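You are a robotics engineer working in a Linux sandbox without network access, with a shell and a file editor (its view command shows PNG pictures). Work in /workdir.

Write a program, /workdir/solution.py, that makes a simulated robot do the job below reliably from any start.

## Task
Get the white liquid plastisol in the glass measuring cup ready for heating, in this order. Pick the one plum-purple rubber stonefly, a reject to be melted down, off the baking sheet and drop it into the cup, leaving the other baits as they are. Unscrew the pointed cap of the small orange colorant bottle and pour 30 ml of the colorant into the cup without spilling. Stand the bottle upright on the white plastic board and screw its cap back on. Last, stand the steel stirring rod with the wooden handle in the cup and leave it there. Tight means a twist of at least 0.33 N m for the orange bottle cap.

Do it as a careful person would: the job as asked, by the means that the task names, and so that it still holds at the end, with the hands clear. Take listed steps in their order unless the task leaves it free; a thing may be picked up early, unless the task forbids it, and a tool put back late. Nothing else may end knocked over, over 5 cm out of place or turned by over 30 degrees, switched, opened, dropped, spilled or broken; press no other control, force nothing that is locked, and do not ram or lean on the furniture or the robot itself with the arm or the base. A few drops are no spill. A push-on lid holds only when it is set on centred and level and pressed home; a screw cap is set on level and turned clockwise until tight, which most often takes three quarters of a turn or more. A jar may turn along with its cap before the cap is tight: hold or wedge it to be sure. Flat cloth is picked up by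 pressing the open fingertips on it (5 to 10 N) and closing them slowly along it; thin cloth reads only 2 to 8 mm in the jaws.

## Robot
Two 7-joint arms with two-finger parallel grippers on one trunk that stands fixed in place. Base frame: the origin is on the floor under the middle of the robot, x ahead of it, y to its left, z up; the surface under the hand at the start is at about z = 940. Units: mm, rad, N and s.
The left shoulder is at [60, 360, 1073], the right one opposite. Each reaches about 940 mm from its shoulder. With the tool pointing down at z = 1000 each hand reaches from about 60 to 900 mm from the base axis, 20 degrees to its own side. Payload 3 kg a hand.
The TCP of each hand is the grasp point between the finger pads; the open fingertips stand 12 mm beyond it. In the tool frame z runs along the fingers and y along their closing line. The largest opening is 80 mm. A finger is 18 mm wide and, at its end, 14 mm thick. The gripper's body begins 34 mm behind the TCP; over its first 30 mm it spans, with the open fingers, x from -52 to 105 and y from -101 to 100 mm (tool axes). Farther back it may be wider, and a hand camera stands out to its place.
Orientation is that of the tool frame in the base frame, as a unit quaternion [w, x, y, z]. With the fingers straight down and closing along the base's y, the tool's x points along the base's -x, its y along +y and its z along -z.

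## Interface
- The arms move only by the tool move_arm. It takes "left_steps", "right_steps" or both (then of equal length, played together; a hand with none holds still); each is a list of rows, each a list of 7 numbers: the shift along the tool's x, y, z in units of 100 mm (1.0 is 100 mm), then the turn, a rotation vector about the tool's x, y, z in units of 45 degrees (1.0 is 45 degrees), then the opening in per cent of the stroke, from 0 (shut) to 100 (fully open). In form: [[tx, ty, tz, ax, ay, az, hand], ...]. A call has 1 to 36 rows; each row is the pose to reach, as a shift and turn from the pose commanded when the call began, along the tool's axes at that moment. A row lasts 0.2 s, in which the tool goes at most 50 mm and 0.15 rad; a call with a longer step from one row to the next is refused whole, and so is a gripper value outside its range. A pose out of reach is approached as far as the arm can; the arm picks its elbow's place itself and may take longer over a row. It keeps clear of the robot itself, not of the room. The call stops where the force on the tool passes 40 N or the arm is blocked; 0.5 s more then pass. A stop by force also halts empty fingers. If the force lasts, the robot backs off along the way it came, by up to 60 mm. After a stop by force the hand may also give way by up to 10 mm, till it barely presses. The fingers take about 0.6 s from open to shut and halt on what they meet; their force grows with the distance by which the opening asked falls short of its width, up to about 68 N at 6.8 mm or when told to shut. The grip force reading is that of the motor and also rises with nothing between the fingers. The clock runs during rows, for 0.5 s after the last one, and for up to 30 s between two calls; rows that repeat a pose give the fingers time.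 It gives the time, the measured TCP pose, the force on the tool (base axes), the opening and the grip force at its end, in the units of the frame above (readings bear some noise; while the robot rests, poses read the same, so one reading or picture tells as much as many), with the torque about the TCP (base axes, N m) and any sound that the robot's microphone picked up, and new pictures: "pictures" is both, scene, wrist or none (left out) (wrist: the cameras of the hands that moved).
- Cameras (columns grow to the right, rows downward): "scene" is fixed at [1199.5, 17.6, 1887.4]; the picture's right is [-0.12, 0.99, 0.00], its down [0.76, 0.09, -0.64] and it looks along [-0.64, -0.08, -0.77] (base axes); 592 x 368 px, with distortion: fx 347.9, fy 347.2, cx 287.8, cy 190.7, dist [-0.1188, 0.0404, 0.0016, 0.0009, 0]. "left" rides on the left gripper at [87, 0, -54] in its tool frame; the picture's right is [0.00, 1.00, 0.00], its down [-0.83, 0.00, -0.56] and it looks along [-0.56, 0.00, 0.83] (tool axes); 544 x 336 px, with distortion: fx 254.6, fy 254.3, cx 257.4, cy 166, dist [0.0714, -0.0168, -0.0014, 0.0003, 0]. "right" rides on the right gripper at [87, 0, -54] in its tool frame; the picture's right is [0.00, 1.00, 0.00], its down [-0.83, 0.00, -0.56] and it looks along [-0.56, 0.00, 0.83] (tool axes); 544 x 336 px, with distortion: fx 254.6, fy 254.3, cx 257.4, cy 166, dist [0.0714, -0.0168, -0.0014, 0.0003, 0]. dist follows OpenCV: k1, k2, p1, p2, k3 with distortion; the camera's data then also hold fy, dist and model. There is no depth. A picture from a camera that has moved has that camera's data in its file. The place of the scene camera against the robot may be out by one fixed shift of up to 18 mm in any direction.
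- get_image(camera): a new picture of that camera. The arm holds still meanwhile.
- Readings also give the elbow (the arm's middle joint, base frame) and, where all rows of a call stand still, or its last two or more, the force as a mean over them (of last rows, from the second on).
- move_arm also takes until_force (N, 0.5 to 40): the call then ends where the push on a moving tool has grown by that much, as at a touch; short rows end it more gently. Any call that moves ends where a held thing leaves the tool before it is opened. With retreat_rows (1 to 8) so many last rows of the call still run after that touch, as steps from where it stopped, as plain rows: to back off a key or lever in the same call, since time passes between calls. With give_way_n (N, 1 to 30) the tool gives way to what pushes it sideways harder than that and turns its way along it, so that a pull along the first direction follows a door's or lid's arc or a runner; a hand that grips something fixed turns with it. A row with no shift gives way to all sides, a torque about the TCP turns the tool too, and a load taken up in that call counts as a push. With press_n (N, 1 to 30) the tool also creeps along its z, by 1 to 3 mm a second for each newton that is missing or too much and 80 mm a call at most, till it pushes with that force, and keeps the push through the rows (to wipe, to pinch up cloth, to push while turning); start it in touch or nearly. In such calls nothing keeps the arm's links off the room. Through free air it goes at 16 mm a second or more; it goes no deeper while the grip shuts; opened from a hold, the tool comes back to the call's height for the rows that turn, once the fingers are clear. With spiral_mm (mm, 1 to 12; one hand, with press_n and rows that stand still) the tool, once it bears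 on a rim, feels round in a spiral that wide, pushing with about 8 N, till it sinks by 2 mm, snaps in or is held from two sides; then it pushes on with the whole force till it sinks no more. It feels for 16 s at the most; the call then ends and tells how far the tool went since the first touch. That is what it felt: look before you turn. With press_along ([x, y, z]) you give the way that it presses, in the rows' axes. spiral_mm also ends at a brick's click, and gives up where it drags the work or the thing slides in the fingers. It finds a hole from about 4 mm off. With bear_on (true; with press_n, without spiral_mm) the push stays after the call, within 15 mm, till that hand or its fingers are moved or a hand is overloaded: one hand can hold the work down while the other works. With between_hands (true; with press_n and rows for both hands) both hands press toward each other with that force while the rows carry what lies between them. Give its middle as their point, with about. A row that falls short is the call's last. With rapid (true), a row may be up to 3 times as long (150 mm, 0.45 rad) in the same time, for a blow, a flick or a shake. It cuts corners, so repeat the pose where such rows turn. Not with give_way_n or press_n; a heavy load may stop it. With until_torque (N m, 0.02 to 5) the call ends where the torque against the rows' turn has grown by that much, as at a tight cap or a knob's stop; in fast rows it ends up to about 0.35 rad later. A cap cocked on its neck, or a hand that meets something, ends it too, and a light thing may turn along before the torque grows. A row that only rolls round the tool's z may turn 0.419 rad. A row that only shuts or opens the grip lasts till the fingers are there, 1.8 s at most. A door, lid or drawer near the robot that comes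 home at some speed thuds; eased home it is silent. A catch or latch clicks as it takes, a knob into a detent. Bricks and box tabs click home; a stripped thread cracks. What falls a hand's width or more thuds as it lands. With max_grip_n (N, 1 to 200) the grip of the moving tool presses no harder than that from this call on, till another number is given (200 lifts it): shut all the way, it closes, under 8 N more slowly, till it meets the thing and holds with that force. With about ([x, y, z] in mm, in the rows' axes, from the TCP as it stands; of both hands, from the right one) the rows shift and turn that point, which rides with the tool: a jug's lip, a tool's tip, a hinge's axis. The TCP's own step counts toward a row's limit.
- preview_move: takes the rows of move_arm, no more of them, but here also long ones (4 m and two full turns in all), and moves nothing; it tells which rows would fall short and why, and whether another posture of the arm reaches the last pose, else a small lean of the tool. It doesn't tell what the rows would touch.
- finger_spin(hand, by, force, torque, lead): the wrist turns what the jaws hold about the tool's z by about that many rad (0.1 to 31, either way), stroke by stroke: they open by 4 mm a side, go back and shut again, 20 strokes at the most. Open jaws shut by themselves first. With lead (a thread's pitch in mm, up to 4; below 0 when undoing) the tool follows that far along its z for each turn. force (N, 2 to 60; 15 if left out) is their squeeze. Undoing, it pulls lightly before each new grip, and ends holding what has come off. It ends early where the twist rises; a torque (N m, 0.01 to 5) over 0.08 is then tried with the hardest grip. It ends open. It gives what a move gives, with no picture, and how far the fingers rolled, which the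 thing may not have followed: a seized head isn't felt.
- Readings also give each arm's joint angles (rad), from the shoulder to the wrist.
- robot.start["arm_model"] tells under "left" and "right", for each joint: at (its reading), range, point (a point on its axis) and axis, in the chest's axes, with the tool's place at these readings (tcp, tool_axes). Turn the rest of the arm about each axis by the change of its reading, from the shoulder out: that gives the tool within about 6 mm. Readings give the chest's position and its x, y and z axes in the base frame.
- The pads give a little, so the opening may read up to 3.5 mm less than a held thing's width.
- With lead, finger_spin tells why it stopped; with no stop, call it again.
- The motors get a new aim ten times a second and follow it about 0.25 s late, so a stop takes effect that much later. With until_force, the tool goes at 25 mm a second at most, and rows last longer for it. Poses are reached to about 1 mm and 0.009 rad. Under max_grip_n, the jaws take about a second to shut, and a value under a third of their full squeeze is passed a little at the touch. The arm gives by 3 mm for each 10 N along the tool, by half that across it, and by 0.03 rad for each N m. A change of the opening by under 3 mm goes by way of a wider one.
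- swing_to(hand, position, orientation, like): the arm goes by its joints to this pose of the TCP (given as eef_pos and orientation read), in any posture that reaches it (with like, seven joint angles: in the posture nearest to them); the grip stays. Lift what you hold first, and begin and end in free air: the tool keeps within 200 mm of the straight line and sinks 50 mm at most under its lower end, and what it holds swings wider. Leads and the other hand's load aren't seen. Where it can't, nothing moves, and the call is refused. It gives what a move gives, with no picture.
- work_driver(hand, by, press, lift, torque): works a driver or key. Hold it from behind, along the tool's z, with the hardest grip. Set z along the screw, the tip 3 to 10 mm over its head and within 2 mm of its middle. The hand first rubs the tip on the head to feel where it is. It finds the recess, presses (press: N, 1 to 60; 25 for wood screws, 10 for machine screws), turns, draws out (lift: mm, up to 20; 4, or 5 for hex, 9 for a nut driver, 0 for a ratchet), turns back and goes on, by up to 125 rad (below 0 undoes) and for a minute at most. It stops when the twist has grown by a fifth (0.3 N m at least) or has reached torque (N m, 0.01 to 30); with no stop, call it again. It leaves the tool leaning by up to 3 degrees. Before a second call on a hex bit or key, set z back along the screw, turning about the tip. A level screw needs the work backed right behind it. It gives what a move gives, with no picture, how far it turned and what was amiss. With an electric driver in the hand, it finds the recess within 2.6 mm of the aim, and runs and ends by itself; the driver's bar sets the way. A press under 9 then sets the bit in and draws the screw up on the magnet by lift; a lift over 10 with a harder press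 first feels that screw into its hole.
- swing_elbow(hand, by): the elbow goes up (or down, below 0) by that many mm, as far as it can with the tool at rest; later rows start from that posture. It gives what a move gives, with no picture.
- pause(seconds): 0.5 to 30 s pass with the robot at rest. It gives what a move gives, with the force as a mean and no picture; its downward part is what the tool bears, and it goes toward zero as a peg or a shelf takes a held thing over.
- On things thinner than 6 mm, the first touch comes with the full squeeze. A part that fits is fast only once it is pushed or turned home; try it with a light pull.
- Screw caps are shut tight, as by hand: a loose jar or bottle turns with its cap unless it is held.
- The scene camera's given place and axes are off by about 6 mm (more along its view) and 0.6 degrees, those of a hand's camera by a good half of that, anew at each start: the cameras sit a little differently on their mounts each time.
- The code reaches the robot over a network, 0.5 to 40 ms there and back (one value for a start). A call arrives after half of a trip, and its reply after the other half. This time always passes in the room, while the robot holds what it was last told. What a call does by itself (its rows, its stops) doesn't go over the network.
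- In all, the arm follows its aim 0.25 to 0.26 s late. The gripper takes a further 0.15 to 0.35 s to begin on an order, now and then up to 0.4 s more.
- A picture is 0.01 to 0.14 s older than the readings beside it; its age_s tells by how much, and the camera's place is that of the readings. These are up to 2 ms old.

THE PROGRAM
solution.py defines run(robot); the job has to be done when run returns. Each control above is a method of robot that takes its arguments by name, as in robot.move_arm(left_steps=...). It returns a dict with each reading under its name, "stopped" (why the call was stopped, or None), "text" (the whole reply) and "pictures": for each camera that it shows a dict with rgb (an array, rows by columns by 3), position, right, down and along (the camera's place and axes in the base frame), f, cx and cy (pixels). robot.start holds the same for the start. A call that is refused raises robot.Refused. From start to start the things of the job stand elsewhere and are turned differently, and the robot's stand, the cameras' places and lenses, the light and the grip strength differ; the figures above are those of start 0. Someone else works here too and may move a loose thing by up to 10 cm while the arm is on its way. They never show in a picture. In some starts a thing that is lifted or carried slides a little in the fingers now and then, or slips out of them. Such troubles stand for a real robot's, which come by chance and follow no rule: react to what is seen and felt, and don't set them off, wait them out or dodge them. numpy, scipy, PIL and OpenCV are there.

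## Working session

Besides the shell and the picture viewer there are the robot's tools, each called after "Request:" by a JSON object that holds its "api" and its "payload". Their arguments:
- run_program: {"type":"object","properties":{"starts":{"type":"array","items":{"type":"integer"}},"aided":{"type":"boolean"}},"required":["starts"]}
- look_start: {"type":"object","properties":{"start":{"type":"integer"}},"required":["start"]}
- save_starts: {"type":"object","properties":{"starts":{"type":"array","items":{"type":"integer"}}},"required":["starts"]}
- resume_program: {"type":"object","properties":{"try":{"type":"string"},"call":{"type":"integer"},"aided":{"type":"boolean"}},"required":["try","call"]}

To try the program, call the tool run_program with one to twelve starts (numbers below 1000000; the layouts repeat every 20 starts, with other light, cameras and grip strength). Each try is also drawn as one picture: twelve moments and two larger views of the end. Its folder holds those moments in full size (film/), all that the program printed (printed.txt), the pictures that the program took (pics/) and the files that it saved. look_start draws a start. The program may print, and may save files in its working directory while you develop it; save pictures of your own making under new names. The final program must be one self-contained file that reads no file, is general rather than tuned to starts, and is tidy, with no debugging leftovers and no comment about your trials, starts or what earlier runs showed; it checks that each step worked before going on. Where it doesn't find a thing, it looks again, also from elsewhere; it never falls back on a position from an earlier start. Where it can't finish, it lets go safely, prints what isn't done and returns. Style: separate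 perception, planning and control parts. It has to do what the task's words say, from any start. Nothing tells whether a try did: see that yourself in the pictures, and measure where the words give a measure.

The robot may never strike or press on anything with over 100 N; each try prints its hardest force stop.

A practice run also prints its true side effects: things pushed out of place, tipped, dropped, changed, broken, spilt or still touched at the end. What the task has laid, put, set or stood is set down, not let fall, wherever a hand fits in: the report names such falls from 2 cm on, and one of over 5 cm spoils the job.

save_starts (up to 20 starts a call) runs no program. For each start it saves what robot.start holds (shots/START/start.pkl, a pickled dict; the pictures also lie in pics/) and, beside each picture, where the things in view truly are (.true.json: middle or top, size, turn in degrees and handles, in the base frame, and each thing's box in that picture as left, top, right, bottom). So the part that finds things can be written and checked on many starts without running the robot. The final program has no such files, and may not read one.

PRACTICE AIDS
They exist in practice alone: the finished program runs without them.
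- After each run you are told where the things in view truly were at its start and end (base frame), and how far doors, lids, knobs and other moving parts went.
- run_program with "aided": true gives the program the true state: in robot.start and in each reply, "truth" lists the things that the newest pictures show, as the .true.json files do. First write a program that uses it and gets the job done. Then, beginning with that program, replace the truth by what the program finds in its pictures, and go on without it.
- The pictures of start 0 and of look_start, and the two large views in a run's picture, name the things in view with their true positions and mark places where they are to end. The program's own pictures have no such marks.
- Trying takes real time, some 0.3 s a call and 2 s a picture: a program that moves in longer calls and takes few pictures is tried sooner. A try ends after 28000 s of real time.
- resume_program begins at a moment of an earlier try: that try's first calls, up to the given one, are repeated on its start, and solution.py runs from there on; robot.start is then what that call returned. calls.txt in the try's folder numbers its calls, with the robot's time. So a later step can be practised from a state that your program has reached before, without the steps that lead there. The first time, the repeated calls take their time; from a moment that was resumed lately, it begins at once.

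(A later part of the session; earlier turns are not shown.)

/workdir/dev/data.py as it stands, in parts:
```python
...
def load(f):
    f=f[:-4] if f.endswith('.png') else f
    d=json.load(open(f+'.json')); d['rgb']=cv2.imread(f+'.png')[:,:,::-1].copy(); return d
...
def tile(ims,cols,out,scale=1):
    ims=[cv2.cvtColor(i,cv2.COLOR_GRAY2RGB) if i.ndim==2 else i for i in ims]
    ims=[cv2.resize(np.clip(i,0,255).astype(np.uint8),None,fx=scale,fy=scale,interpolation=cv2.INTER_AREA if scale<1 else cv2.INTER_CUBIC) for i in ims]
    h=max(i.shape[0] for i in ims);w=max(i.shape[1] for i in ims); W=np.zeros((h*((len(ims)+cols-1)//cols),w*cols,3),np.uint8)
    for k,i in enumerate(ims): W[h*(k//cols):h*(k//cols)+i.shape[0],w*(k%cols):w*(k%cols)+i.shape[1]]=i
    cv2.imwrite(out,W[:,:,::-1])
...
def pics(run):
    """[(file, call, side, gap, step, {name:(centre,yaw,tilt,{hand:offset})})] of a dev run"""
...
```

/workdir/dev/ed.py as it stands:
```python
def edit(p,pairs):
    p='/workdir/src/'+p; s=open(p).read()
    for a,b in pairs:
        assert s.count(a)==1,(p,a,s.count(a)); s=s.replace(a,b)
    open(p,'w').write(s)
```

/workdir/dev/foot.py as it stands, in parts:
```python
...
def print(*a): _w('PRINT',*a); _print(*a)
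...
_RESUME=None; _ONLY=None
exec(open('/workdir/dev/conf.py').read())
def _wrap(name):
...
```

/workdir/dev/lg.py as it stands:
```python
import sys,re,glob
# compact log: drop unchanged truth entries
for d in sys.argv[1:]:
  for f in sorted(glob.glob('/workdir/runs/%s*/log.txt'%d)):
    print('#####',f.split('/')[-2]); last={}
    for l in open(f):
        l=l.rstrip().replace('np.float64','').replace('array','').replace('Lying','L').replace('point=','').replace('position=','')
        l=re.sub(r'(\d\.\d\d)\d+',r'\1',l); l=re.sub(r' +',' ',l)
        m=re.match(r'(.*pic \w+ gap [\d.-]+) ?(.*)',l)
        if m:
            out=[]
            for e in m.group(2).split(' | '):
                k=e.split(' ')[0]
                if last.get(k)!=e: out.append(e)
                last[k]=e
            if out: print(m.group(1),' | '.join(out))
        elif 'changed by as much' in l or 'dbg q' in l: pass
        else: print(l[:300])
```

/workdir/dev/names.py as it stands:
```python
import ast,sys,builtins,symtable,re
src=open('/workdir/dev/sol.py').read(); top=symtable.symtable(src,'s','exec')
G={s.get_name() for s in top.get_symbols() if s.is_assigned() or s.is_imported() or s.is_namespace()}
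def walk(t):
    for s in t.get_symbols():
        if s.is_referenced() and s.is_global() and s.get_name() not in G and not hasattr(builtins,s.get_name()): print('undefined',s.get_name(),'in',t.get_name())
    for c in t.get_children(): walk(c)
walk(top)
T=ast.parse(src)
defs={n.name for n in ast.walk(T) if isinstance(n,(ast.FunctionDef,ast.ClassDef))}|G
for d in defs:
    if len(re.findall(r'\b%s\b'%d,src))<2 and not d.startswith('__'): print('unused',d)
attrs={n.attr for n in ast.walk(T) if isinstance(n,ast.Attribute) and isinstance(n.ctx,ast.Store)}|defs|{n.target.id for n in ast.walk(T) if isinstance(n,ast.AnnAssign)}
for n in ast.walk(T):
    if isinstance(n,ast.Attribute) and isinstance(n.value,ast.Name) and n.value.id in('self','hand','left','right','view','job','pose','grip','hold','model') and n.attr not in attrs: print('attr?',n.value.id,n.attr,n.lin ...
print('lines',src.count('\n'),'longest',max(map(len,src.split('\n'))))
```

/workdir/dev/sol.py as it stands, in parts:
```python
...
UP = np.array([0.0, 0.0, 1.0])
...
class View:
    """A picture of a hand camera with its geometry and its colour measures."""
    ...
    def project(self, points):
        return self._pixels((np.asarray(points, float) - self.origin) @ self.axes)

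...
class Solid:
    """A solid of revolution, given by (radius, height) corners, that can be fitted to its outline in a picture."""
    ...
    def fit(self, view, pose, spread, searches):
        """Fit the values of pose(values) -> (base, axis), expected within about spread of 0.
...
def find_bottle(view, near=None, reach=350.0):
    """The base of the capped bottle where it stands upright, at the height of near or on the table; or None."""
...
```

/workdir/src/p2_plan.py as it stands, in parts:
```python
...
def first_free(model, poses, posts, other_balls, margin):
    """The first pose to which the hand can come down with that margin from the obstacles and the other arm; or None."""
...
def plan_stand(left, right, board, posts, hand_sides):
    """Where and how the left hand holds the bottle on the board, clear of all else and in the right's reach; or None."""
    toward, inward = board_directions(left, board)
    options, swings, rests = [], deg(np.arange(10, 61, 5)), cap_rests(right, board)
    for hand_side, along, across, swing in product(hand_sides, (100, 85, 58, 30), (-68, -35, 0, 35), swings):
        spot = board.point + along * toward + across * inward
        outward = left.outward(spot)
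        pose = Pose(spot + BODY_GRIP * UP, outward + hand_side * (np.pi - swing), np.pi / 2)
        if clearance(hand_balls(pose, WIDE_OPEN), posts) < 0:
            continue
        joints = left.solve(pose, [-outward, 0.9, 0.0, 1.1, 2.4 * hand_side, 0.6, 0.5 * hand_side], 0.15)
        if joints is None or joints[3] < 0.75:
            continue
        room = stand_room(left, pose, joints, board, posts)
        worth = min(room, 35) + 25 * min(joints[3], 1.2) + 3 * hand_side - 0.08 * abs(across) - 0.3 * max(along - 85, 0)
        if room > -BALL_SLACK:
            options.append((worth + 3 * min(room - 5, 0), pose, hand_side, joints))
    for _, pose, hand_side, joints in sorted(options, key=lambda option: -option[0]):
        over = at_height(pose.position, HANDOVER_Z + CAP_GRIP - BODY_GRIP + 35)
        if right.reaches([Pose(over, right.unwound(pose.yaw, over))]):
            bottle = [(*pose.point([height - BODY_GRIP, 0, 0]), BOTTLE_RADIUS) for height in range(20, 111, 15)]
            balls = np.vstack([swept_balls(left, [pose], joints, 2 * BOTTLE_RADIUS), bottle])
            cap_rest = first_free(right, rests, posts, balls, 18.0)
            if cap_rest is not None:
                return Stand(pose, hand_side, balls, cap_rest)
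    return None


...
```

```bash
cd /workdir; cat > /tmp/e4.py <<'EOF'
import sys; sys.path.insert(0,'/workdir/dev')
from ed import edit
edit('p2_plan.py',[
("first_free(right, rests, posts, balls, 18.0)","first_free(right, rests, posts, balls, 18.0) or first_free(right, rests, posts, balls, 9.0)"),
])
EOF
python3 /tmp/e4.py; python3 dev/build.py dev/foot.py; python3 dev/names.py | grep -v "STEP\|MARGIN"; python3 dev/lg.py 033_start213 033_start200 | grep -v "grip \|find_cup \|first_free" | sed -n '/open_bottle/,/stand_rod/p' | cut -c1-200
```

```text
lines 1835 longest 124
[47 72s 128] === step open_bottle
[52 83s 149] find_board L(([ 767.72, -216.55, 951. ]), yaw=(2.35))
[52 83s 151] plan_stand Stand(pose=Pose(([ 682.87, -181.2 , 1008. ]), yaw=(2.16), tilt=1.57), joints=([0.63, 0.69, 0.06, 1.54, 2.67, 0.71, 0.33]))
[54 88s 160] pic right gap 48.2 cap [ 523 19 1080] y48 t0 r[ 1.8 -1.7 45.8]
[54 88s 160] find_bottle [522.41 18.04 940. ]
[57 95s 173] pic right gap 48.2 cap [ 523 19 1080] y48 t0 r[-1.2 1.3 48.1]
[57 95s 173] find_bottle [522.9 19.15 940. ]
[61 101s 181] feel right False [ 522.4 19.1 1071.2] to end [-0.26 0.5 0.2 ] F [-0.3 -0.3 -0.9]
[80 170s 347] ! finger_spin ['fingers rolled: -7.67', 'strokes: 3', 'stopped: it has come off its thread and is still held']
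[80 170s 347] spin (-12.0, 40.0, 1.0) -7.67 [ 681.7 -181.2 1221.2] 23.1
[86 186s 390] feel right True [ 789. -256.8 965.3] to end [ 1.28 -0.25 7.3 ] F [-1.2 -0.3 0.4]
[92 194s 406] pic right gap 42.4 bottle [ 640 148 1278] y73 t0 l[ 6.6 0.2 -0.1] | cap [ 788 -257 973] y66 t0
[92 194s 407] find_cap Cap(([ 788.01, -257.5 , 951. ]), side=None)
[92 194s 407] === step pour
[95 200s 418] pic left gap 42.6 bottle [ 640 148 1277] y73 t0 l[ 5.7 0.2 -0.5]
[95 200s 419] find_in_fingers [([-56.83, -0.37, -4.22]), ([1. , 0. , 0.03]), 0.51]
[101 210s 436] pic left gap 42.6 bottle [ 423 90 1114] y-23 t76 l[ 5.9 -0. -0.7]
[101 210s 437] plan_gauge Pose(([ 420.67, -54.04, 1057.67]), yaw=(1.91), tilt=(-0.61))
[105 217s 451] pic right gap 0.1 bottle [ 423 90 1114] y-23 t76 l[ 5.8 0.1 -0.3]
[105 217s 451] find_level med 34.80
[109 223s 495] pic right gap 0.1 bottle [ 423 90 1114] y-24 t76 l[ 5.8 -0.2 -0.8]
[109 223s 496] find_level med 38.60
[109 223s 496] added_volume 21.38
[109 223s 496] PRINT The level in the cup has risen by 21.4 ml in all.
[112 228s 524] pic right gap 0.1 bottle [ 423 90 1114] y-24 t76 l[ 6.2 -0.1 -0.2]
[112 228s 524] find_level med 40.60
[112 228s 524] added_volume 32.25
[112 228s 524] PRINT The level in the cup has risen by 32.2 ml in all.
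[115 239s 551] === step stand_bottle
[117 243s 562] pic right gap 0.1 bottle [ 642 150 1274] y74 t1 l[ 5.9 -0.5 -0.3]
[117 243s 567] find_cap Cap(([ 787.8 , -257.28, 951. ]), side=None)
[121 255s 589] pic left gap 42.6 bottle [ 678 -180 1141] y72 t0 l[6. 0.1 0.2]
[121 255s 591] find_in_fingers [([-56.98, -0.37, -1.26]), ([1. , 0. , 0.01]), 0.61]
[123 261s 601] feel left True [ 684.6 -183. 1008.1] to end [ 2.27 -1.95 18.11] F [0.7 0.5 0.7]
[127 267s 614] ! move_arm ['stopped in row 1 (left hand): the held thing left the tool; the commanded pose is now the measured one']
[129 268s 619] pic left gap 42.3 bottle [ 684 -182 1014] y72 t0 l[ 5.9 -0.1 -0.5]
[129 268s 620] find_standing_bottle [ 684.04 -181.59 950.77]
[129 268s 620] === step close_bottle
[133 276s 644] pic right gap 48.8 bottle [ 684 -182 1014] y72 t0 l[ 5.9 -0.1 -0.3] | cap [ 788 -257 973] y66 t0 r[-0. 2.2 49.5]
[133 276s 645] find_cap Cap(([ 787.33, -257.34, 951. ]), side=None)
[138 285s 677] feel right True [ 787.5 -257.1 963.3] to end [ 0.17 0.24 13.3 ] F [-1.1 -0.4 1.3]
[148 300s 744] feel right True [ 678.9 -184.9 1090.2] to end [ 0.15 0.25 16.2 ] F [ 0.7 -0.5 0.3]
[153 306s 770] feel right True [ 684.2 -182.4 1085.4] to end [ 0.47 -0.6 11.4 ] F [-0.2 0.6 0.2]
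[158 348s 920] ! finger_spin ['fingers rolled: 4.27', 'strokes: 5', 'stopped: the twist at the wrist rose to the torque asked for']
[158 348s 920] spin (14.0, 25.0, 0.5) 4.27 [ 683.7 -182.5 1082.1] 36.7
[170 372s 988] pic right gap 48.2 bottle [ 684 -181 1014] y73 t0 | cap [ 684 -181 1091] y166 t0
[170 372s 988] find_bottle [ 684.65 -180.43 951. ]
[172 375s 996] === step stand_rod
[44 69s 125] === step open_bottle
[49 79s 143] find_board L(([ 776.9 , -292.86, 951. ]), yaw=(2.35))
[49 79s 146] plan_stand Stand(pose=Pose(([ 735.89, -251.85, 1008. ]), yaw=(2.23), tilt=1.57), joints=([0.73, 1.05, 0.01, 0.91, 2.7 , 0.42, 0.4 ]))
[51 85s 157] pic right gap 48.2 cap [ 546 64 1080] y126 t0 r[-1. 1. 47.7]
[51 85s 157] find_bottle [546.99 63.45 940. ]
[54 92s 169] pic right gap 48.2 cap [ 546 64 1080] y126 t0 r[ 0.2 0.6 48.1]
[54 92s 170] find_bottle [548.09 63.64 940. ]
[58 98s 178] feel right False [ 548.3 65. 1071.6] to end [0.76 1.45 0.6 ] F [-0.2 0.5 0.5]
[75 162s 338] ! finger_spin ['fingers rolled: -7.50', 'strokes: 3', 'stopped: it has come off its thread and is still held']
[75 162s 338] spin (-12.0, 40.0, 1.0) -7.50 [ 736.4 -249.9 1219.9] 22.9
[78 168s 360] ! move_arm ['right hand out of reach, approached as far as the arm can: row 1 (row 1: the arm is stretched; short by 12.0 mm and 0.0 rad)']
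[81 178s 385] feel right True [ 775.8 -352.6 963.7] to end [-1.1 0.26 5.7 ] F [ 0.5 -0.7 0.4]
[87 185s 400] pic right gap 43.7 bottle [ 639 150 1276] y150 t1 l[ 6.5 -0.4 -0.2] | cap [ 775 -351 973] y135 t0
[87 185s 401] find_cap Cap(([ 776.99, -351. , 951. ]), side=None)
[87 185s 401] === step pour
[90 192s 412] pic left gap 42.6 bottle [ 639 149 1276] y150 t1 l[6.5 0.1 0.3]
[90 192s 414] find_in_fingers [([-56.5 , 1.8 , 2.38]), ([ 1. , 0. , -0.03]), 0.5]
[95 201s 433] pic left gap 42.6 bottle [ 496 -14 1113] y113 t75 l[6.7 0.4 0. ]
[95 201s 433] plan_gauge Pose(([ 473.79, -159.84, 1057.67]), yaw=(1.74), tilt=(-0.61))
[98 207s 446] pic right gap 0.0 bottle [ 496 -14 1113] y113 t75 l[ 6.9 0.3 -0. ]
[98 207s 446] find_level med 35.60
[102 213s 487] pic right gap 0.0 bottle [ 496 -16 1113] y113 t75 l[ 6.9 -0.5 0.4]
[102 213s 487] find_level med 39.30
[102 213s 487] added_volume 20.21
[102 213s 487] PRINT The level in the cup has risen by 20.2 ml in all.
[105 218s 519] pic right gap 0.0 bottle [ 496 -15 1112] y113 t75 l[ 7. -0.2 0.2]
[105 218s 519] find_level med 41.20
[105 218s 519] added_volume 29.77
[105 218s 519] PRINT The level in the cup has risen by 29.8 ml in all.
[108 228s 546] === step stand_bottle
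[110 232s 555] pic right gap 0.0 bottle [ 640 151 1277] y149 t1 l[ 6.3 -0.3 -0.1]
[110 232s 558] find_cap Cap(([ 777.16, -351.14, 951. ]), side=None)
[114 242s 579] pic left gap 42.4 bottle [ 736 -253 1139] y152 t0 l[ 6.2 -0.3 0.2]
[114 242s 581] find_in_fingers [([-56.77, 1.69, 2.18]), ([ 1. , 0. , -0.03]), 0.51]
[116 249s 594] feel left True [ 737.9 -251.2 1007.3] to end [ 0.08 0.38 17.49] F [-0.4 0.1 0.2]
[122 256s 609] pic left gap 42.8 bottle [ 738 -251 1014] y152 t0 l[ 6.8 -0.1 -0. ]
[122 256s 610] find_standing_bottle [ 736.97 -251.59 950.74]
[122 256s 610] === step close_bottle
[125 263s 629] pic right gap 47.6 bottle [ 737 -251 1014] y152 t0 l[ 6.8 0.4 -0.3] r[-107.7 3.4 9.6] | cap [ 775 -351 973] y135 t0 r[-0.9 3.2 51. ]
[125 263s 631] find_cap Cap(([ 776.11, -350.72, 951. ]), side=None)
[131 273s 663] feel right True [ 775.2 -350.5 963.1] to end [-0.91 0.22 13.1 ] F [0.8 0. 0.6]
[139 287s 720] feel right True [ 732.8 -255.1 1090.3] to end [-0.25 -0.46 16.3 ] F [0.2 0.1 0.4]
[143 291s 741] feel right True [ 737.5 -250.6 1085.7] to end [-0.28 0.35 11.7 ] F [ 0.2 0.8 -0.6]
[148 326s 875] ! finger_spin ['fingers rolled: 5.62', 'strokes: 4', 'stopped: the twist at the wrist rose to the torque asked for']
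[148 326s 875] spin (14.0, 25.0, 0.5) 5.62 [ 738.3 -251.3 1081.5] 36.8
[160 350s 935] pic right gap 48.0 bottle [ 738 -251 1014] y151 t0 | cap [ 738 -251 1091] y-115 t0
[160 350s 935] find_bottle None
[162 352s 941] find_bottle None
[164 354s 946] find_bottle [ 740.33 -253.3 951. ]
[165 357s 950] === step stand_rod
```

Request:
{"api": "run_program", "payload": {"starts": [207,219,203,204,205,209,210,215], "aided": true}}

```text
start 207: the program ran to its end; ended at 438 s after 204 calls; force stops 0; side effects: none; picture: runs/034_start207/film.png
truly, at the start (base frame, mm): plum stonefly middle [739.0, 253.0, 947.0], turned 37.0 degrees; measuring cup middle [482.0, 97.0, 998.0], turned 109.0 degrees; orange colorant bottle middle [590.0, -69.0, 1003.0], turned -119.0 degrees; white board top [778.0, -226.0, 950.0], turned -45.0 degrees; stirring rod middle [374.0, 176.0, 948.0], turned 45.0 degrees; orange bottle cap middle [590.0, -69.0, 1080.0], turned -119.0 degrees
truly, at the end (base frame, mm): measuring cup middle [482.0, 97.0, 998.0], turned 109.0 degrees; orange colorant bottle middle [729.0, -222.0, 1014.0], turned -98.0 degrees; white board top [778.0, -226.0, 950.0], turned -45.0 degrees; stirring rod middle [460.0, 86.0, 1035.0], turned 65.0 degrees; black stonefly middle [675.0, 392.0, 947.0], turned 10.0 degrees; black stonefly middle [695.0, 428.0, 947.0], turned 5.0 degrees; brown stonefly middle [737.0, 394.0, 947.0], turned 125.0 degrees; brown stonefly middle [761.0, 359.0, 947.0], turned 105.0 degrees
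truly, parts that move: tool drawer slides from 0 (shut) to 300 (open) mm: 0 at the start, 0 to 0 on the way, 0 at the end; hook drawer slides from 0 (shut) to 300 (open) mm: 0 at the start, 0 to 0 on the way, 0 at the end
The level in the cup has risen by 18.3 ml in all.
The level in the cup has risen by 30.2 ml in all.
Done.

start 219: the program ran to its end; ended at 566 s after 268 calls; force stops 0; side effects: none; picture: runs/034_start219/film.png
truly, at the start (base frame, mm): plum stonefly middle [704.0, 218.0, 947.0], turned 37.0 degrees; measuring cup middle [418.0, 5.0, 998.0], turned 82.0 degrees; orange colorant bottle middle [558.0, -97.0, 1003.0], turned -94.0 degrees; white board top [742.0, -262.0, 950.0], turned -45.0 degrees; stirring rod middle [440.0, 170.0, 948.0], turned 128.0 degrees; orange bottle cap middle [558.0, -97.0, 1080.0], turned -94.0 degrees; tub lid middle [703.0, 90.0, 999.0], turned -45.0 degrees
truly, at the end (base frame, mm): measuring cup middle [418.0, 5.0, 998.0], turned 82.0 degrees; orange colorant bottle middle [677.0, -244.0, 1014.0], turned -74.0 degrees; white board top [746.0, -260.0, 950.0], turned -45.0 degrees; stirring rod middle [469.0, -37.0, 948.0], turned 70.0 degrees
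truly, parts that move: hook drawer slides from 0 (shut) to 300 (open) mm: 0 at the start, 0 to 0 on the way, 0 at the end; tool drawer slides from 0 (shut) to 300 (open) mm: 0 at the start, 0 to 0 on the way, 0 at the end
The level in the cup has risen by 20.9 ml in all.
The level in the cup has risen by 32.5 ml in all.
Trying again: the rod is not where it was.
Trying again: there is no room to shift the rod.
Trying again: there is no room to shift the rod.
Trying again: there is no room to shift the rod.
Trying again: there is no room to shift the rod.
Trying again: there is no room to shift the rod.
Not done: standing the rod in the cup. Reason: there is no room to shift the rod.

start 203: the program ran to its end; ended at 441 s after 210 calls; force stops 0; side effects: none; picture: runs/034_start203/film.png
truly, at the start (base frame, mm): plum stonefly middle [739.0, 183.0, 947.0], turned 37.0 degrees; measuring cup middle [546.0, 2.0, 998.0], turned 131.0 degrees; orange colorant bottle middle [440.0, -65.0, 1003.0], turned 45.0 degrees; white board top [778.0, -297.0, 950.0], turned -45.0 degrees; stirring rod middle [408.0, 120.0, 948.0], turned -88.0 degrees; orange bottle cap middle [440.0, -65.0, 1080.0], turned 45.0 degrees; black stonefly middle [675.0, 321.0, 947.0], turned 10.0 degrees; tub lid middle [738.0, 55.0, 999.0], turned -45.0 degrees; black stonefly middle [695.0, 358.0, 947.0], turned 5.0 degrees
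truly, at the end (base frame, mm): measuring cup middle [547.0, 2.0, 998.0], turned 131.0 degrees; orange colorant bottle middle [684.0, -296.0, 1014.0], turned 76.0 degrees; white board top [778.0, -297.0, 950.0], turned -45.0 degrees; stirring rod middle [516.0, -12.0, 1035.0], turned 65.0 degrees; black stonefly middle [675.0, 321.0, 947.0], turned 10.0 degrees; black stonefly middle [695.0, 358.0, 947.0], turned 5.0 degrees; brown stonefly middle [737.0, 324.0, 947.0], turned 125.0 degrees; orange bottle cap middle [684.0, -296.0, 1091.0], turned -11.0 degrees
truly, parts that move: hook drawer slides from 0 (shut) to 300 (open) mm: 0 at the start, 0 to 0 on the way, 0 at the end; tool drawer slides from 0 (shut) to 300 (open) mm: 0 at the start, 0 to 0 on the way, 0 at the end
The level in the cup has risen by 21.8 ml in all.
The level in the cup has risen by 31.1 ml in all.
Done.

start 204: the program ran to its end; ended at 475 s after 210 calls; force stops 0; side effects: none; picture: runs/034_start204/film.png
truly, at the start (base frame, mm): plum stonefly middle [739.0, 183.0, 947.0], turned 37.0 degrees; measuring cup middle [451.0, 84.0, 998.0], turned 44.0 degrees; orange colorant bottle middle [424.0, -59.0, 1003.0], turned -112.0 degrees; white board top [778.0, -297.0, 950.0], turned -45.0 degrees; stirring rod middle [414.0, 210.0, 948.0], turned 48.0 degrees; orange bottle cap middle [424.0, -59.0, 1080.0], turned -112.0 degrees; black stonefly middle [675.0, 321.0, 947.0], turned 10.0 degrees; black stonefly middle [695.0, 358.0, 947.0], turned 5.0 degrees; plastic board middle [778.0, -297.0, 945.0], turned -45.0 degrees; tub lid middle [738.0, 55.0, 999.0], turned -45.0 degrees; brown stonefly middle [737.0, 324.0, 947.0], turned 125.0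 degrees
truly, at the end (base frame, mm): measuring cup middle [451.0, 84.0, 998.0], turned 44.0 degrees; orange colorant bottle middle [673.0, -257.0, 1014.0], turned -92.0 degrees; white board top [782.0, -295.0, 950.0], turned -45.0 degrees; stirring rod middle [451.0, 68.0, 1035.0], turned 63.0 degrees; black stonefly middle [675.0, 321.0, 947.0], turned 10.0 degrees; black stonefly middle [695.0, 358.0, 947.0], turned 5.0 degrees; brown stonefly middle [737.0, 324.0, 947.0], turned 125.0 degrees
truly, parts that move: hook drawer slides from 0 (shut) to 300 (open) mm: 0 at the start, 0 to 0 on the way, 0 at the end; tool drawer slides from 0 (shut) to 300 (open) mm: 0 at the start, 0 to 0 on the way, 0 at the end
The level in the cup has risen by 20.8 ml in all.
The level in the cup has risen by 31.8 ml in all.
Done.

start 205: the program ran to its end; ended at 430 s after 188 calls; force stops 0; side effects: none; picture: runs/034_start205/film.png
truly, at the start (base frame, mm): plum stonefly middle [704.0, 218.0, 947.0], turned 37.0 degrees; measuring cup middle [431.0, 69.0, 998.0], turned 1.0 degrees; orange colorant bottle middle [566.0, 5.0, 1003.0], turned -43.0 degrees; white board top [742.0, -262.0, 950.0], turned -45.0 degrees; stirring rod middle [339.0, 141.0, 948.0], turned 45.0 degrees; orange bottle cap middle [566.0, 5.0, 1080.0], turned -43.0 degrees; black stonefly middle [640.0, 356.0, 947.0], turned 10.0 degrees; tub lid middle [703.0, 90.0, 999.0], turned -45.0 degrees; black stonefly middle [659.0, 393.0, 947.0], turned 5.0 degrees; brown stonefly middle [701.0, 359.0, 947.0], turned 125.0 degrees; plastic board middle [742.0, -262.0, 945.0], turned -45.0 degrees; plastisol puck middle [703.0, 90.0, 967.0], turned -45.0 degrees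; bait tub middle [703.0, 90.0, 974.0], turned -45.0 degrees; brown stonefly middle [725.0, 324.0, 947.0], turned 105.0 degrees
truly, at the end (base frame, mm): measuring cup middle [431.0, 69.0, 998.0], turned 1.0 degrees; orange colorant bottle middle [678.0, -241.0, 1014.0], turned -19.0 degrees; white board top [742.0, -262.0, 950.0], turned -45.0 degrees; stirring rod middle [434.0, 40.0, 1035.0], turned 59.0 degrees; black stonefly middle [640.0, 356.0, 947.0], turned 10.0 degrees; brown stonefly middle [725.0, 324.0, 947.0], turned 105.0 degrees
truly, parts that move: hook drawer slides from 0 (shut) to 300 (open) mm: 0 at the start, 0 to 0 on the way, 0 at the end; tool drawer slides from 0 (shut) to 300 (open) mm: 0 at the start, 0 to 0 on the way, 0 at the end
The level in the cup has risen by 21.3 ml in all.
The level in the cup has risen by 30.0 ml in all.
Done.

start 209: the program ran to its end; ended at 438 s after 200 calls; force stops 0; side effects: none; picture: runs/034_start209/film.png
truly, at the start (base frame, mm): plum stonefly middle [704.0, 289.0, 947.0], turned 37.0 degrees; measuring cup middle [420.0, 97.0, 998.0], turned -63.0 degrees; orange colorant bottle middle [537.0, -25.0, 1003.0], turned 39.0 degrees; white board top [742.0, -191.0, 950.0], turned -45.0 degrees; stirring rod middle [339.0, 211.0, 948.0], turned 45.0 degrees; orange bottle cap middle [537.0, -25.0, 1080.0], turned 39.0 degrees; plastic board middle [742.0, -191.0, 945.0], turned -45.0 degrees; tub lid middle [703.0, 161.0, 999.0], turned -45.0 degrees
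truly, at the end (base frame, mm): measuring cup middle [420.0, 97.0, 998.0], turned -63.0 degrees; orange colorant bottle middle [691.0, -185.0, 1014.0], turned 68.0 degrees; white board top [742.0, -191.0, 950.0], turned -45.0 degrees; stirring rod middle [412.0, 49.0, 1035.0], turned 59.0 degrees; brown stonefly middle [701.0, 430.0, 947.0], turned 125.0 degrees; tub lid middle [703.0, 161.0, 999.0], turned -45.0 degrees; brown stonefly middle [726.0, 394.0, 947.0], turned 105.0 degrees; plastisol puck middle [703.0, 161.0, 967.0], turned -45.0 degrees; bait tub middle [703.0, 161.0, 974.0], turned -45.0 degrees
truly, parts that move: tool drawer slides from 0 (shut) to 300 (open) mm: 0 at the start, 0 to 0 on the way, 0 at the end; hook drawer slides from 0 (shut) to 300 (open) mm: 0 at the start, 0 to 0 on the way, 0 at the end
The level in the cup has risen by 19.3 ml in all.
The level in the cup has risen by 29.0 ml in all.
Done.

start 210: the program ran to its end; ended at 484 s after 231 calls; force stops 0; side effects: none; picture: runs/034_start210/film.png
truly, at the start (base frame, mm): plum stonefly middle [739.0, 183.0, 947.0], turned 37.0 degrees; measuring cup middle [408.0, 7.0, 998.0], turned 34.0 degrees; orange colorant bottle middle [553.0, -162.0, 1003.0], turned -160.0 degrees; white board top [778.0, -297.0, 950.0], turned -45.0 degrees; stirring rod middle [374.0, 105.0, 948.0], turned 45.0 degrees; orange bottle cap middle [553.0, -162.0, 1080.0], turned -160.0 degrees
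truly, at the end (base frame, mm): measuring cup middle [408.0, 7.0, 998.0], turned 34.0 degrees; orange colorant bottle middle [689.0, -253.0, 1014.0], turned -138.0 degrees; white board top [778.0, -297.0, 950.0], turned -45.0 degrees; stirring rod middle [404.0, -9.0, 1035.0], turned 52.0 degrees
truly, parts that move: hook drawer slides from 0 (shut) to 300 (open) mm: 0 at the start, 0 to 0 on the way, 0 at the end; tool drawer slides from 0 (shut) to 300 (open) mm: 0 at the start, 0 to 0 on the way, 0 at the end
The level in the cup has risen by 20.3 ml in all.
The level in the cup has risen by 30.4 ml in all.
Done.

start 215: the program ran to its end; ended at 440 s after 206 calls; force stops 0; side effects: none; picture: runs/034_start215/film.png
truly, at the start (base frame, mm): plum stonefly middle [739.0, 253.0, 947.0], turned 37.0 degrees; measuring cup middle [488.0, 82.0, 998.0], turned -122.0 degrees; orange colorant bottle middle [555.0, -50.0, 1003.0], turned 60.0 degrees; white board top [778.0, -226.0, 950.0], turned -45.0 degrees; stirring rod middle [346.0, 139.0, 948.0], turned -124.0 degrees; orange bottle cap middle [555.0, -50.0, 1080.0], turned 60.0 degrees; plastic board middle [778.0, -226.0, 945.0], turned -45.0 degrees
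truly, at the end (base frame, mm): measuring cup middle [488.0, 82.0, 998.0], turned -122.0 degrees; orange colorant bottle middle [725.0, -220.0, 1014.0], turned 80.0 degrees; white board top [776.0, -227.0, 950.0], turned -45.0 degrees; stirring rod middle [447.0, 49.0, 1035.0], turned 22.0 degrees
truly, parts that move: tool drawer slides from 0 (shut) to 300 (open) mm: 0 at the start, 0 to 0 on the way, 0 at the end; hook drawer slides from 0 (shut) to 300 (open) mm: 0 at the start, 0 to 0 on the way, 0 at the end
The level in the cup has risen by 21.8 ml in all.
The level in the cup has risen by 30.9 ml in all.
Done.
```

```bash
cd /workdir; python3 dev/lg.py 034_start219 | sed -n '/stand_rod/,$p' | cut -c1-220 | head -70; for s in 219 204 215; do echo == $s; python3 dev/lg.py 034_start$s | grep "=== step\|board \[\|feel\|spin (" | cut -c1-200 | sed -n '/open_bottle/,/stand_rod/p'; done; grep -h "  ! \|elbow" runs/034*/log.txt | grep -v "changed by as much\|finger_spin" | cut -c1-200
```

```text
[169 363s 918] === step stand_rod
[169 363s 922] find_rod L(([462.72, 140.64, 948. ]), yaw=2.21)
[171 369s 929] find_cup [([420.07, 26.18, 940. ]), 1.67]
[171 369s 929] find_cup_handle 4.57
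[173 371s 937] find_rod L(([461.79, 140.68, 948. ]), yaw=2.21)
[173 371s 937] clearest_rod_grip None
[177 379s 953] find_rod L(([462.74, 140.67, 948. ]), yaw=2.21)
[177 379s 953] clearest_rod_grip [65, 3.14, 0.0]
[177 379s 954] plan_rod_place L(([ 542.74, -119.33, 948. ]), yaw=(1.04))
[181 394s 976] feel left False [424.4 191.4 955.2] to end [ 0.77 -1.18 0.2 ] F [-0.7 -0.2 0.3]
[182 397s 982] grip left (0.0, 8.0) 11.8
[183 398s 987] grip left (0.0,) 10.8
[187 409s 1009] feel left True [575. -62.9 960.6] to end [-0.24 0.14 11.3 ] F [ 0.6 0. -0.6]
[188 410s 1012] grip left (0.0, 4.0) 11.7
[189 411s 1015] grip left (17.7,) 17.6
[190 412s 1017] grip left (30.8,) 30.8
[193 417s 1025] pic left gap 30.8 rod [562 -86 948] y60 t0
[193 417s 1029] find_rod L(([ 542.41, -115.91, 948. ]), yaw=1.03)
[193 417s 1029] clearest_rod_grip [-42, 0.0, -0.14]
[199 435s 1054] feel left False [ 522.4 -152.8 956. ] to end [ 1.31 -0.7 1. ] F [ 0.1 -0.2 -0.4]
[200 440s 1061] grip left (0.0, 8.0) 0.0
[200 440s 1061] PRINT Trying again: the rod is not where it was.
[205 450s 1076] pic left gap 0.0 rod [469 -37 948] y70 t0
[205 450s 1076] find_cup [([420.07, 26.18, 940. ]), 1.69]
[205 450s 1076] find_cup_handle 4.57
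[207 453s 1086] find_rod L(([455.08, -70.94, 948. ]), yaw=1.22)
[209 458s 1097] find_rod L(([455.12, -70.86, 948. ]), yaw=1.23)
[209 458s 1097] clearest_rod_grip None
[213 464s 1110] find_rod L(([455.79, -71.17, 948. ]), yaw=1.24)
[213 464s 1110] clearest_rod_grip None
[213 464s 1110] PRINT Trying again: there is no room to shift the rod.
[217 474s 1123] find_cup [([420.07, 26.18, 940. ]), 1.7]
[217 474s 1123] find_cup_handle 4.57
[219 476s 1130] find_rod L(([453.95, -70.38, 948. ]), yaw=1.20)
[219 476s 1130] clearest_rod_grip None
[223 482s 1144] find_rod L(([454.45, -70.55, 948. ]), yaw=1.22)
[223 482s 1144] clearest_rod_grip None
[223 482s 1144] PRINT Trying again: there is no room to shift the rod.
[227 492s 1159] find_cup [([420.07, 26.18, 940. ]), 1.69]
[227 492s 1159] find_cup_handle 4.57
[229 493s 1166] find_rod L(([454.01, -70.65, 948. ]), yaw=1.21)
[229 493s 1166] clearest_rod_grip None
[233 499s 1181] find_rod L(([453.78, -70.37, 948. ]), yaw=1.20)
[233 499s 1181] clearest_rod_grip None
[233 499s 1181] PRINT Trying again: there is no room to shift the rod.
[237 509s 1195] find_cup [([420.07, 26.18, 940. ]), 1.67]
[237 509s 1195] find_cup_handle 4.57
[239 511s 1203] find_rod L(([453.97, -70.85, 948. ]), yaw=1.21)
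[239 511s 1204] clearest_rod_grip None
[243 518s 1217] find_rod L(([454.68, -69.99, 948. ]), yaw=1.22)
[243 518s 1218] clearest_rod_grip None
[243 518s 1218] PRINT Trying again: there is no room to shift the rod.
[247 528s 1232] find_cup [([420.07, 26.68, 940. ]), 1.68]
[247 528s 1232] find_cup_handle 4.57
[249 529s 1239] find_rod L(([454.35, -70.46, 948. ]), yaw=1.21)
[249 529s 1240] clearest_rod_grip None
[253 536s 1253] find_rod L(([454.12, -70.09, 948. ]), yaw=1.21)
[253 536s 1253] clearest_rod_grip None
[253 536s 1253] PRINT Trying again: there is no room to shift the rod.
[257 545s 1267] find_cup [([420.07, 26.18, 940. ]), 1.68]
[257 545s 1267] find_cup_handle 4.57
[259 547s 1274] find_rod L(([453.46, -70.58, 948. ]), yaw=1.19)
[259 547s 1274] clearest_rod_grip None
[263 553s 1288] find_rod L(([454.09, -70.55, 948. ]), yaw=1.21)
[263 553s 1288] clearest_rod_grip None
[264 559s 1295] grip right (0.0, 4.0) 0.0
[265 560s 1297] grip right (6.0,) 5.8
[266 562s 1299] grip right (48.0,) 48.1
[268 566s 1305] PRINT Not done: standing the rod in the cup. Reason: there is no room to shift the rod.
== 219
[49 76s 150] === step open_bottle
[62 108s 204] feel right False [ 558.4 -97.5 1070.6] to end [ 0.56 -0.07 -0.4 ] F [-0.4 0.2 0. ]
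[78 170s 352] spin (-12.0, 40.0, 1.0) -7.85 [ 675.1 -242.3 1217.3] 23.0
[84 187s 406] feel right True [ 756.9 -328.3 963.2] to end [ 1.4 -0.06 5.2 ] F [ 0.9 -0.2 0.3]
[90 194s 429] pic right gap 43.1 bottle [ 640 150 1276] y-69 t1 l[ 7.2 -0.1 0.4] | board [ 746 -260 950] y-45 t0 | cap [ 759 -328 973] y-94 t0
[90 194s 430] === step pour
[115 243s 615] === step stand_bottle
[123 263s 658] feel left True [ 676.8 -245.7 1006.8] to end [-0.55 -1.25 19.07] F [ 1.3 -0.3 1.2]
[129 269s 671] === step close_bottle
[136 285s 710] feel right True [ 759.6 -327.4 963.2] to end [ 0.3 0.35 13.2 ] F [-0.7 -0.2 -0.1]
[144 298s 753] feel right True [ 671.5 -246.9 1090.4] to end [ 0.23 0.01 16.4 ] F [ 0.2 -0.5 0.6]
[149 303s 776] feel right True [ 676. -243.6 1085.5] to end [-0.43 0.24 11.5 ] F [ 1. -0.1 -0.1]
[155 338s 878] spin (14.0, 25.0, 0.5) 4.62 [ 677.1 -243.8 1082. ] 36.9
[169 363s 918] === step stand_rod
== 204
[47 73s 136] === step open_bottle
[59 100s 186] feel right False [ 424.3 -58.5 1071.6] to end [ 0.28 -0.08 0.6 ] F [ 0.9 -0.5 -0.2]
[76 163s 311] spin (-12.0, 40.0, 1.0) -8.02 [ 687.8 -251.2 1218.7] 23.2
[82 180s 366] feel right True [ 801.2 -315.7 963.1] to end [0.27 0.73 5.1 ] F [ 0.3 -0.8 0.2]
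[88 188s 388] pic right gap 42.3 bottle [ 639 150 1278] y-88 t1 l[6.8 0.1 0.1] | board [ 782 -295 950] y-45 t0 | cap [ 803 -315 973] y-120 t0
[88 188s 390] === step pour
[111 233s 547] === step stand_bottle
[119 253s 585] feel left True [ 688.8 -251.7 1006.9] to end [ 0.2 -0.28 17.35] F [-0.2 -1.2 0.1]
[125 260s 597] === step close_bottle
[131 274s 621] feel right True [ 802.9 -313.9 963.4] to end [ 0.05 0.43 13.4 ] F [-1.2 -1.1 0.2]
[141 290s 654] feel right True [ 683.5 -257.1 1090.7] to end [-0.18 0.19 16.7 ] F [ 0. -0.4 0.6]
[144 293s 663] feel right True [ 688.9 -254.2 1090.8] to end [ 0.05 0.05 16.8 ] F [ 0.6 -1.1 0.2]
[149 345s 794] spin (14.0, 25.0, 0.5) 4.17 [ 691.1 -252. 1082.3] 36.9
[166 377s 843] === step stand_rod
== 215
[56 86s 163] === step open_bottle
[69 114s 212] feel right False [ 556. -49. 1069.4] to end [-0.68 1.19 -1.6 ] F [-0.8 0.3 0.2]
[87 174s 343] spin (-12.0, 40.0, 1.0) -4.71 [ 722.9 -215.7 1218.7] 23.2
[93 193s 400] feel right True [ 782.2 -313.8 963.4] to end [-0.58 1.79 5.4 ] F [-0.4 -1.3 0.6]
[99 201s 420] pic right gap 42.3 bottle [ 639 151 1278] y83 t0 l[ 8.4 0.4 -2.1] | board [ 776 -227 950] y-45 t0 | cap [ 779 -314 973] y-121 t0
[99 201s 421] === step pour
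[122 245s 600] === step stand_bottle
[130 264s 642] feel left True [ 724.7 -223.2 1005.5] to end [ 0.62 -0.76 17.78] F [0.2 0.6 0. ]
[136 272s 662] === step close_bottle
[145 288s 694] feel right True [ 777.5 -316. 963.3] to end [-0.25 -0.7 13.3 ] F [-0.4 0. 0. ]
[155 304s 738] feel right True [ 716.9 -223.4 1090.2] to end [-0.93 0.31 16.2 ] F [-0.7 0.8 0.4]
[158 308s 746] feel right True [ 723.7 -220.1 1090. ] to end [ 0.89 0.27 16. ] F [-0.3 -0.2 0.8]
[163 351s 973] spin (14.0, 25.0, 0.5) 4.62 [ 725.6 -219.4 1082. ] 37.1
[180 383s 1125] === step stand_rod
[132 253s 635]   ! move_arm ['stopped in row 1 (left hand): the held thing left the tool; the commanded pose is now the measured one']
[160 303s 793]   ! move_arm ['the right tool went since the first touch: [0.0, 1.1, -4.4]', 'stopped in row 3 (right hand): it sank and bears again, or is held from two sides; the commanded pose is no
[174 360s 938]   ! move_arm ['the left wrist leant on something, up to 6 N']
[145 305s 701]   ! move_arm ['the right tool went since the first touch: [1.5, 4.5, -4.6]', 'stopped in row 3 (right hand): it sank and bears again, or is held from two sides; the commanded pose is no
[154 323s 862]   ! move_arm ['the right tool went since the first touch: [2.2, 1.3, -4.5]']
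[164 314s 740]   ! move_arm ['the right tool went since the first touch: [0.5, 3.2, -4.5]', 'stopped in row 3 (right hand): it sank and bears again, or is held from two sides; the commanded pose is no
[159 318s 815]   ! move_arm ['the right tool went since the first touch: [3.0, -1.2, -4.5]', 'stopped in row 3 (right hand): it sank and bears again, or is held from two sides; the commanded pose is n
```

View /workdir/runs/034_start219/film.png

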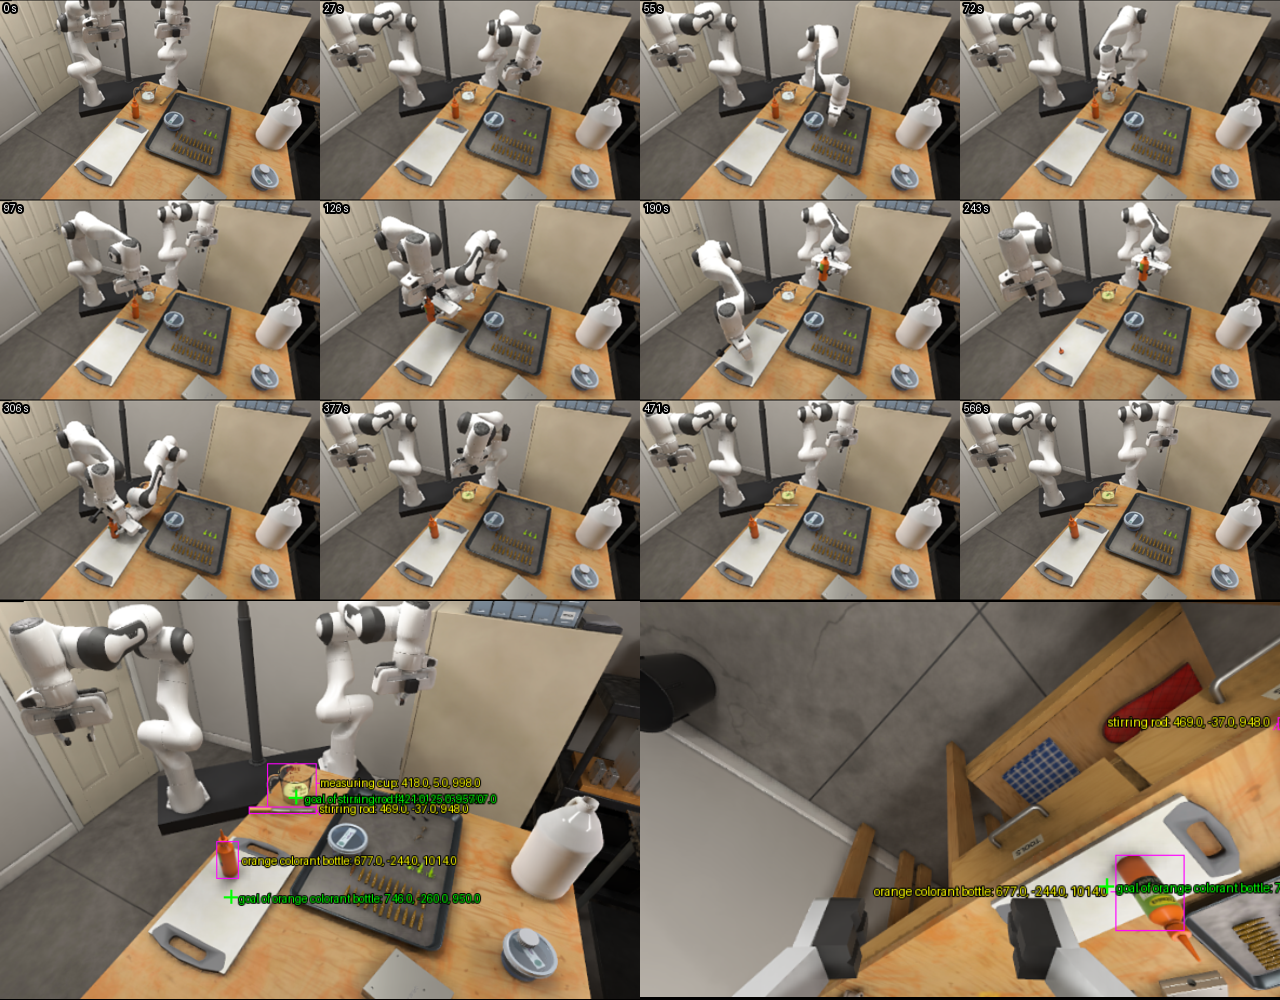

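```bash
cd /workdir; grep -l "wrist leant" runs/*/log.txt; python3 dev/lg.py 034_start204 | grep "plan_stand"; python3 dev/lg.py 034_start204 | sed -n '/spin (14/,/stand_rod/p' | cut -c1-200; python3 dev/lg.py 034_start203 | grep "plan_stand\|find_cup_handle\|find_cup " | sed -n '5,12p'; python3 dev/lg.py 034_start203 | sed -n '/spin (14/,/stand_rod/p' | cut -c1-200; sed -n '158,172p' runs/034_start204/calls.txt | cut -c1-200
```

```text
runs/013_start0/log.txt
runs/034_start203/log.txt
[52 83s 158] plan_stand Stand(pose=Pose(([ 687.79, -252.79, 1008. ]), yaw=(2.10), tilt=1.57), hand_side=1, balls=([[ 593.75, -129.99, 1048.02, 50. ],
[149 345s 794] spin (14.0, 25.0, 0.5) 4.17 [ 691.1 -252. 1082.3] 36.9
[150 346s 797] grip right (48.0,) 48.1
[154 353s 809] grip left (0.0, 4.0) 43.5
[155 354s 811] grip left (49.5,) 49.5
[156 356s 813] grip left (80.0,) 79.8
[161 369s 830] pic right gap 48.1 bottle [ 673 -257 1014] y-92 t0 | cap [ 673 -257 1091] y-15 t0
[161 369s 830] find_bottle None
[163 371s 835] find_bottle None
[165 373s 839] find_bottle [ 674.47 -259.44 951. ]
[166 377s 843] === step stand_rod
[21 36s 70] find_cup [([534.32, 17.92, 940. ]), 1.81]
[21 36s 70] find_cup_handle 5.45
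[40 65s 122] find_cup [([534.82, 17.92, 940. ]), 1.8]
[40 65s 122] find_cup_handle 5.45
[43 68s 131] find_cup [([536.32, 19.42, 940. ]), 1.07]
[48 76s 150] find_cup [([534.32, 17.92, 940. ]), 1.8]
[48 76s 150] find_cup_handle 5.45
[53 86s 173] plan_stand Stand(pose=Pose(([ 683.47, -295.99, 1008. ]), yaw=(2.15), tilt=1.57), hand_side=1, balls=([[ 585.8 , -176.56, 1049.17, 50. ],
[166 347s 911] spin (14.0, 25.0, 0.5) 4.34 [ 684.4 -297.4 1081.2] 37.3
[167 348s 913] grip right (48.0,) 48.2
[171 354s 929] grip left (0.0, 4.0) 42.5
[172 356s 931] grip left (48.5,) 48.5
[173 357s 933] grip left (80.0,) 79.7
[174 360s 938] ! move_arm ['the left wrist leant on something, up to 6 N']
[178 370s 955] pic right gap 48.2 fly [531 12 950] y54 t60 | cup [547 2 998] y131 t0 | bottle [ 684 -296 1014] y76 t0 | cap [ 684 -296 1091] y-11 t0
[178 370s 955] find_bottle None
[180 372s 959] find_bottle None
[182 374s 965] find_bottle [ 684.84 -298.42 951. ]
[183 378s 971] === step stand_rod
158 361.0 s move_arm
159 364.4 s swing_to
160 368.9 s move_arm
161 368.9 s get_image
162 370.9 s move_arm
163 370.9 s get_image
164 373.1 s move_arm
165 373.1 s get_image
166 376.7 s swing_to
167 382.9 s move_arm
168 382.9 s get_image
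169 384.5 s move_arm
170 384.6 s get_image
171 390.9 s move_arm
172 391.0 s get_image
```

```bash
cd /workdir; cat > dev/q1.py <<'EOF'
import sys; sys.path.insert(0,'/workdir/dev')
import sol,numpy as np,re
from sol import *
from data import *
np.set_printoptions(precision=2,suppress=True,linewidth=200)
def unp(x):
    if isinstance(x,dict): return {k:unp(v) for k,v in x.items()}
    if isinstance(x,tuple) and len(x)==3 and isinstance(x[0],str) and x[0]=='__dc': return getattr(sol,x[1])(**unp(x[2])) if x[1]!='Stand' else None
    return x
ims=[]
bg=sol.best_on_grid; fit=Solid.fit
def spy(*a):
    r=bg(*a); print('  q %.2f'%r[1],r[0],end=''); return r
def spyf(self,*a):
    r=fit(self,*a); print(' share %.2f'%r[1],r[0],end=''); return r
sol.best_on_grid=spy; Solid.fit=spyf
for run in sorted(glob.glob('/workdir/runs/03[34]_start*')):
    if not os.path.exists(run+'/state_stand_rod.pkl'): continue
    d,h,_,_=pickle.load(open(run+'/state_stand_rod.pkl','rb')); d=unp(d)
    for p in pics(os.path.basename(run)):
        if p[4]=='close_bottle' and p[2]=='right' and 'cap' in p[5] and p[5]['cap'][0][2]>1080:
            v=View(load(p[0]),p[3],h['right'][0]); print(run[-8:],(v.origin-d['bottle']).round(),end=''); find_bottle(v,d['bottle'],30.); print()
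            if run[-3:] in('203','204'): 
                c=v.project(d['bottle']+80*UP).astype(int); ims.append(np.pad(v.rgb,((80,80),(80,80),(0,0)))[c[1]:c[1]+160,c[0]:c[0]+160])
tile(ims,6,'/workdir/dev/o.png',1.3)
EOF
python3 dev/q1.py
```

```text
start200 [-27. -55. 357.]  q 0.61 [ 735.78 -256.45  951.  ] share 0.56 [3.81 6.35]
start200 [-31. -57. 418.]  q 0.67 [ 746.78 -265.95  951.  ] share 0.26 [-6.95 14.59]
start200 [-28.  53. 400.]  q 0.92 [ 738.78 -243.95  951.  ] share 0.60 [ 1.55 -9.35]
start213 [-31. -61. 356.]  q 0.72 [ 681.73 -188.8   951.  ] share 0.59 [2.93 8.36]
start219 [-29. -59. 359.]  q 0.74 [ 671.81 -246.74  951.  ] share 0.53 [3.38 5.18]
start203 [-30. -57. 359.]  q 0.59 [ 681.05 -300.09  951.  ] share 0.58 [3.23 5.27]
start203 [-29. -59. 419.]  q 0.58 [ 681.55 -299.09  951.  ] share 0.62 [2.85 5.22]
start203 [-29.  49. 400.]  q 0.85 [ 685.55 -289.09  951.  ] share 0.61 [-0.71 -9.32]
start204 [-30. -62. 355.]  q 0.54 [ 672.35 -260.25  951.  ] share 0.49 [1.73 5.29]
start204 [-31. -60. 414.]  q 0.65 [ 683.35 -271.25  951.  ] share 0.27 [-8.69 16.17]
start204 [-30.  50. 397.]  q 0.90 [ 672.35 -252.25  951.  ] share 0.61 [ 2.12 -7.19]
start205 [-32. -61. 351.]  q 0.60 [ 674.72 -243.97  951.  ] share 0.49 [3.42 5.55]
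start205 [-31. -61. 407.]  q 0.58 [ 685.72 -254.97  951.  ] share 0.00 [0. 0.]
start205 [-33.  48. 390.]  q 0.82 [ 676.72 -235.97  951.  ] share 0.60 [ 2.55 -6.7 ]
start207 [-29. -57. 365.]  q 0.50 [ 728.31 -223.15  951.  ] share 0.44 [2.79 5.49]
start207 [-29. -59. 425.]  q 0.57 [ 727.81 -222.65  951.  ] share 0.58 [3.   4.87]
start207 [-26.  50. 406.]  q 0.88 [ 730.31 -213.15  951.  ] share 0.64 [ 0.51 -9.54]
start209 [-27. -61. 362.]  q 0.63 [ 690.82 -189.68  951.  ] share 0.55 [2.46 5.35]
start209 [-24. -61. 419.]  q 0.61 [ 690.82 -188.68  951.  ] share 0.62 [2.37 5.43]
start209 [-26.  52. 401.]  q 0.87 [ 690.82 -182.68  951.  ] share 0.59 [ 3.22 -5.19]
start210 [-29. -59. 364.]  q 0.57 [ 686.92 -257.94  951.  ] share 0.54 [2.64 5.6 ]
start210 [-29. -60. 423.]  q 0.58 [ 686.42 -256.44  951.  ] share 0.60 [3.36 5.49]
start210 [-32.  52. 407.]  q 0.90 [ 686.42 -248.94  951.  ] share 0.64 [ 4.   -5.93]
start215 [-30. -60. 352.]  q 0.60 [ 724.31 -224.87  951.  ] share 0.56 [3.09 5.8 ]
start215 [-29. -66. 410.]  q 0.62 [ 723.31 -223.37  951.  ] share 0.57 [3.49 6.02]
start215 [-35.  48. 394.]  q 0.90 [ 723.81 -214.37  951.  ] share 0.64 [ 4.1 -7.3]
start219 [-28. -57. 358.]  q 0.68 [ 673.93 -248.34  951.  ] share 0.55 [2.9 5. ]
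```

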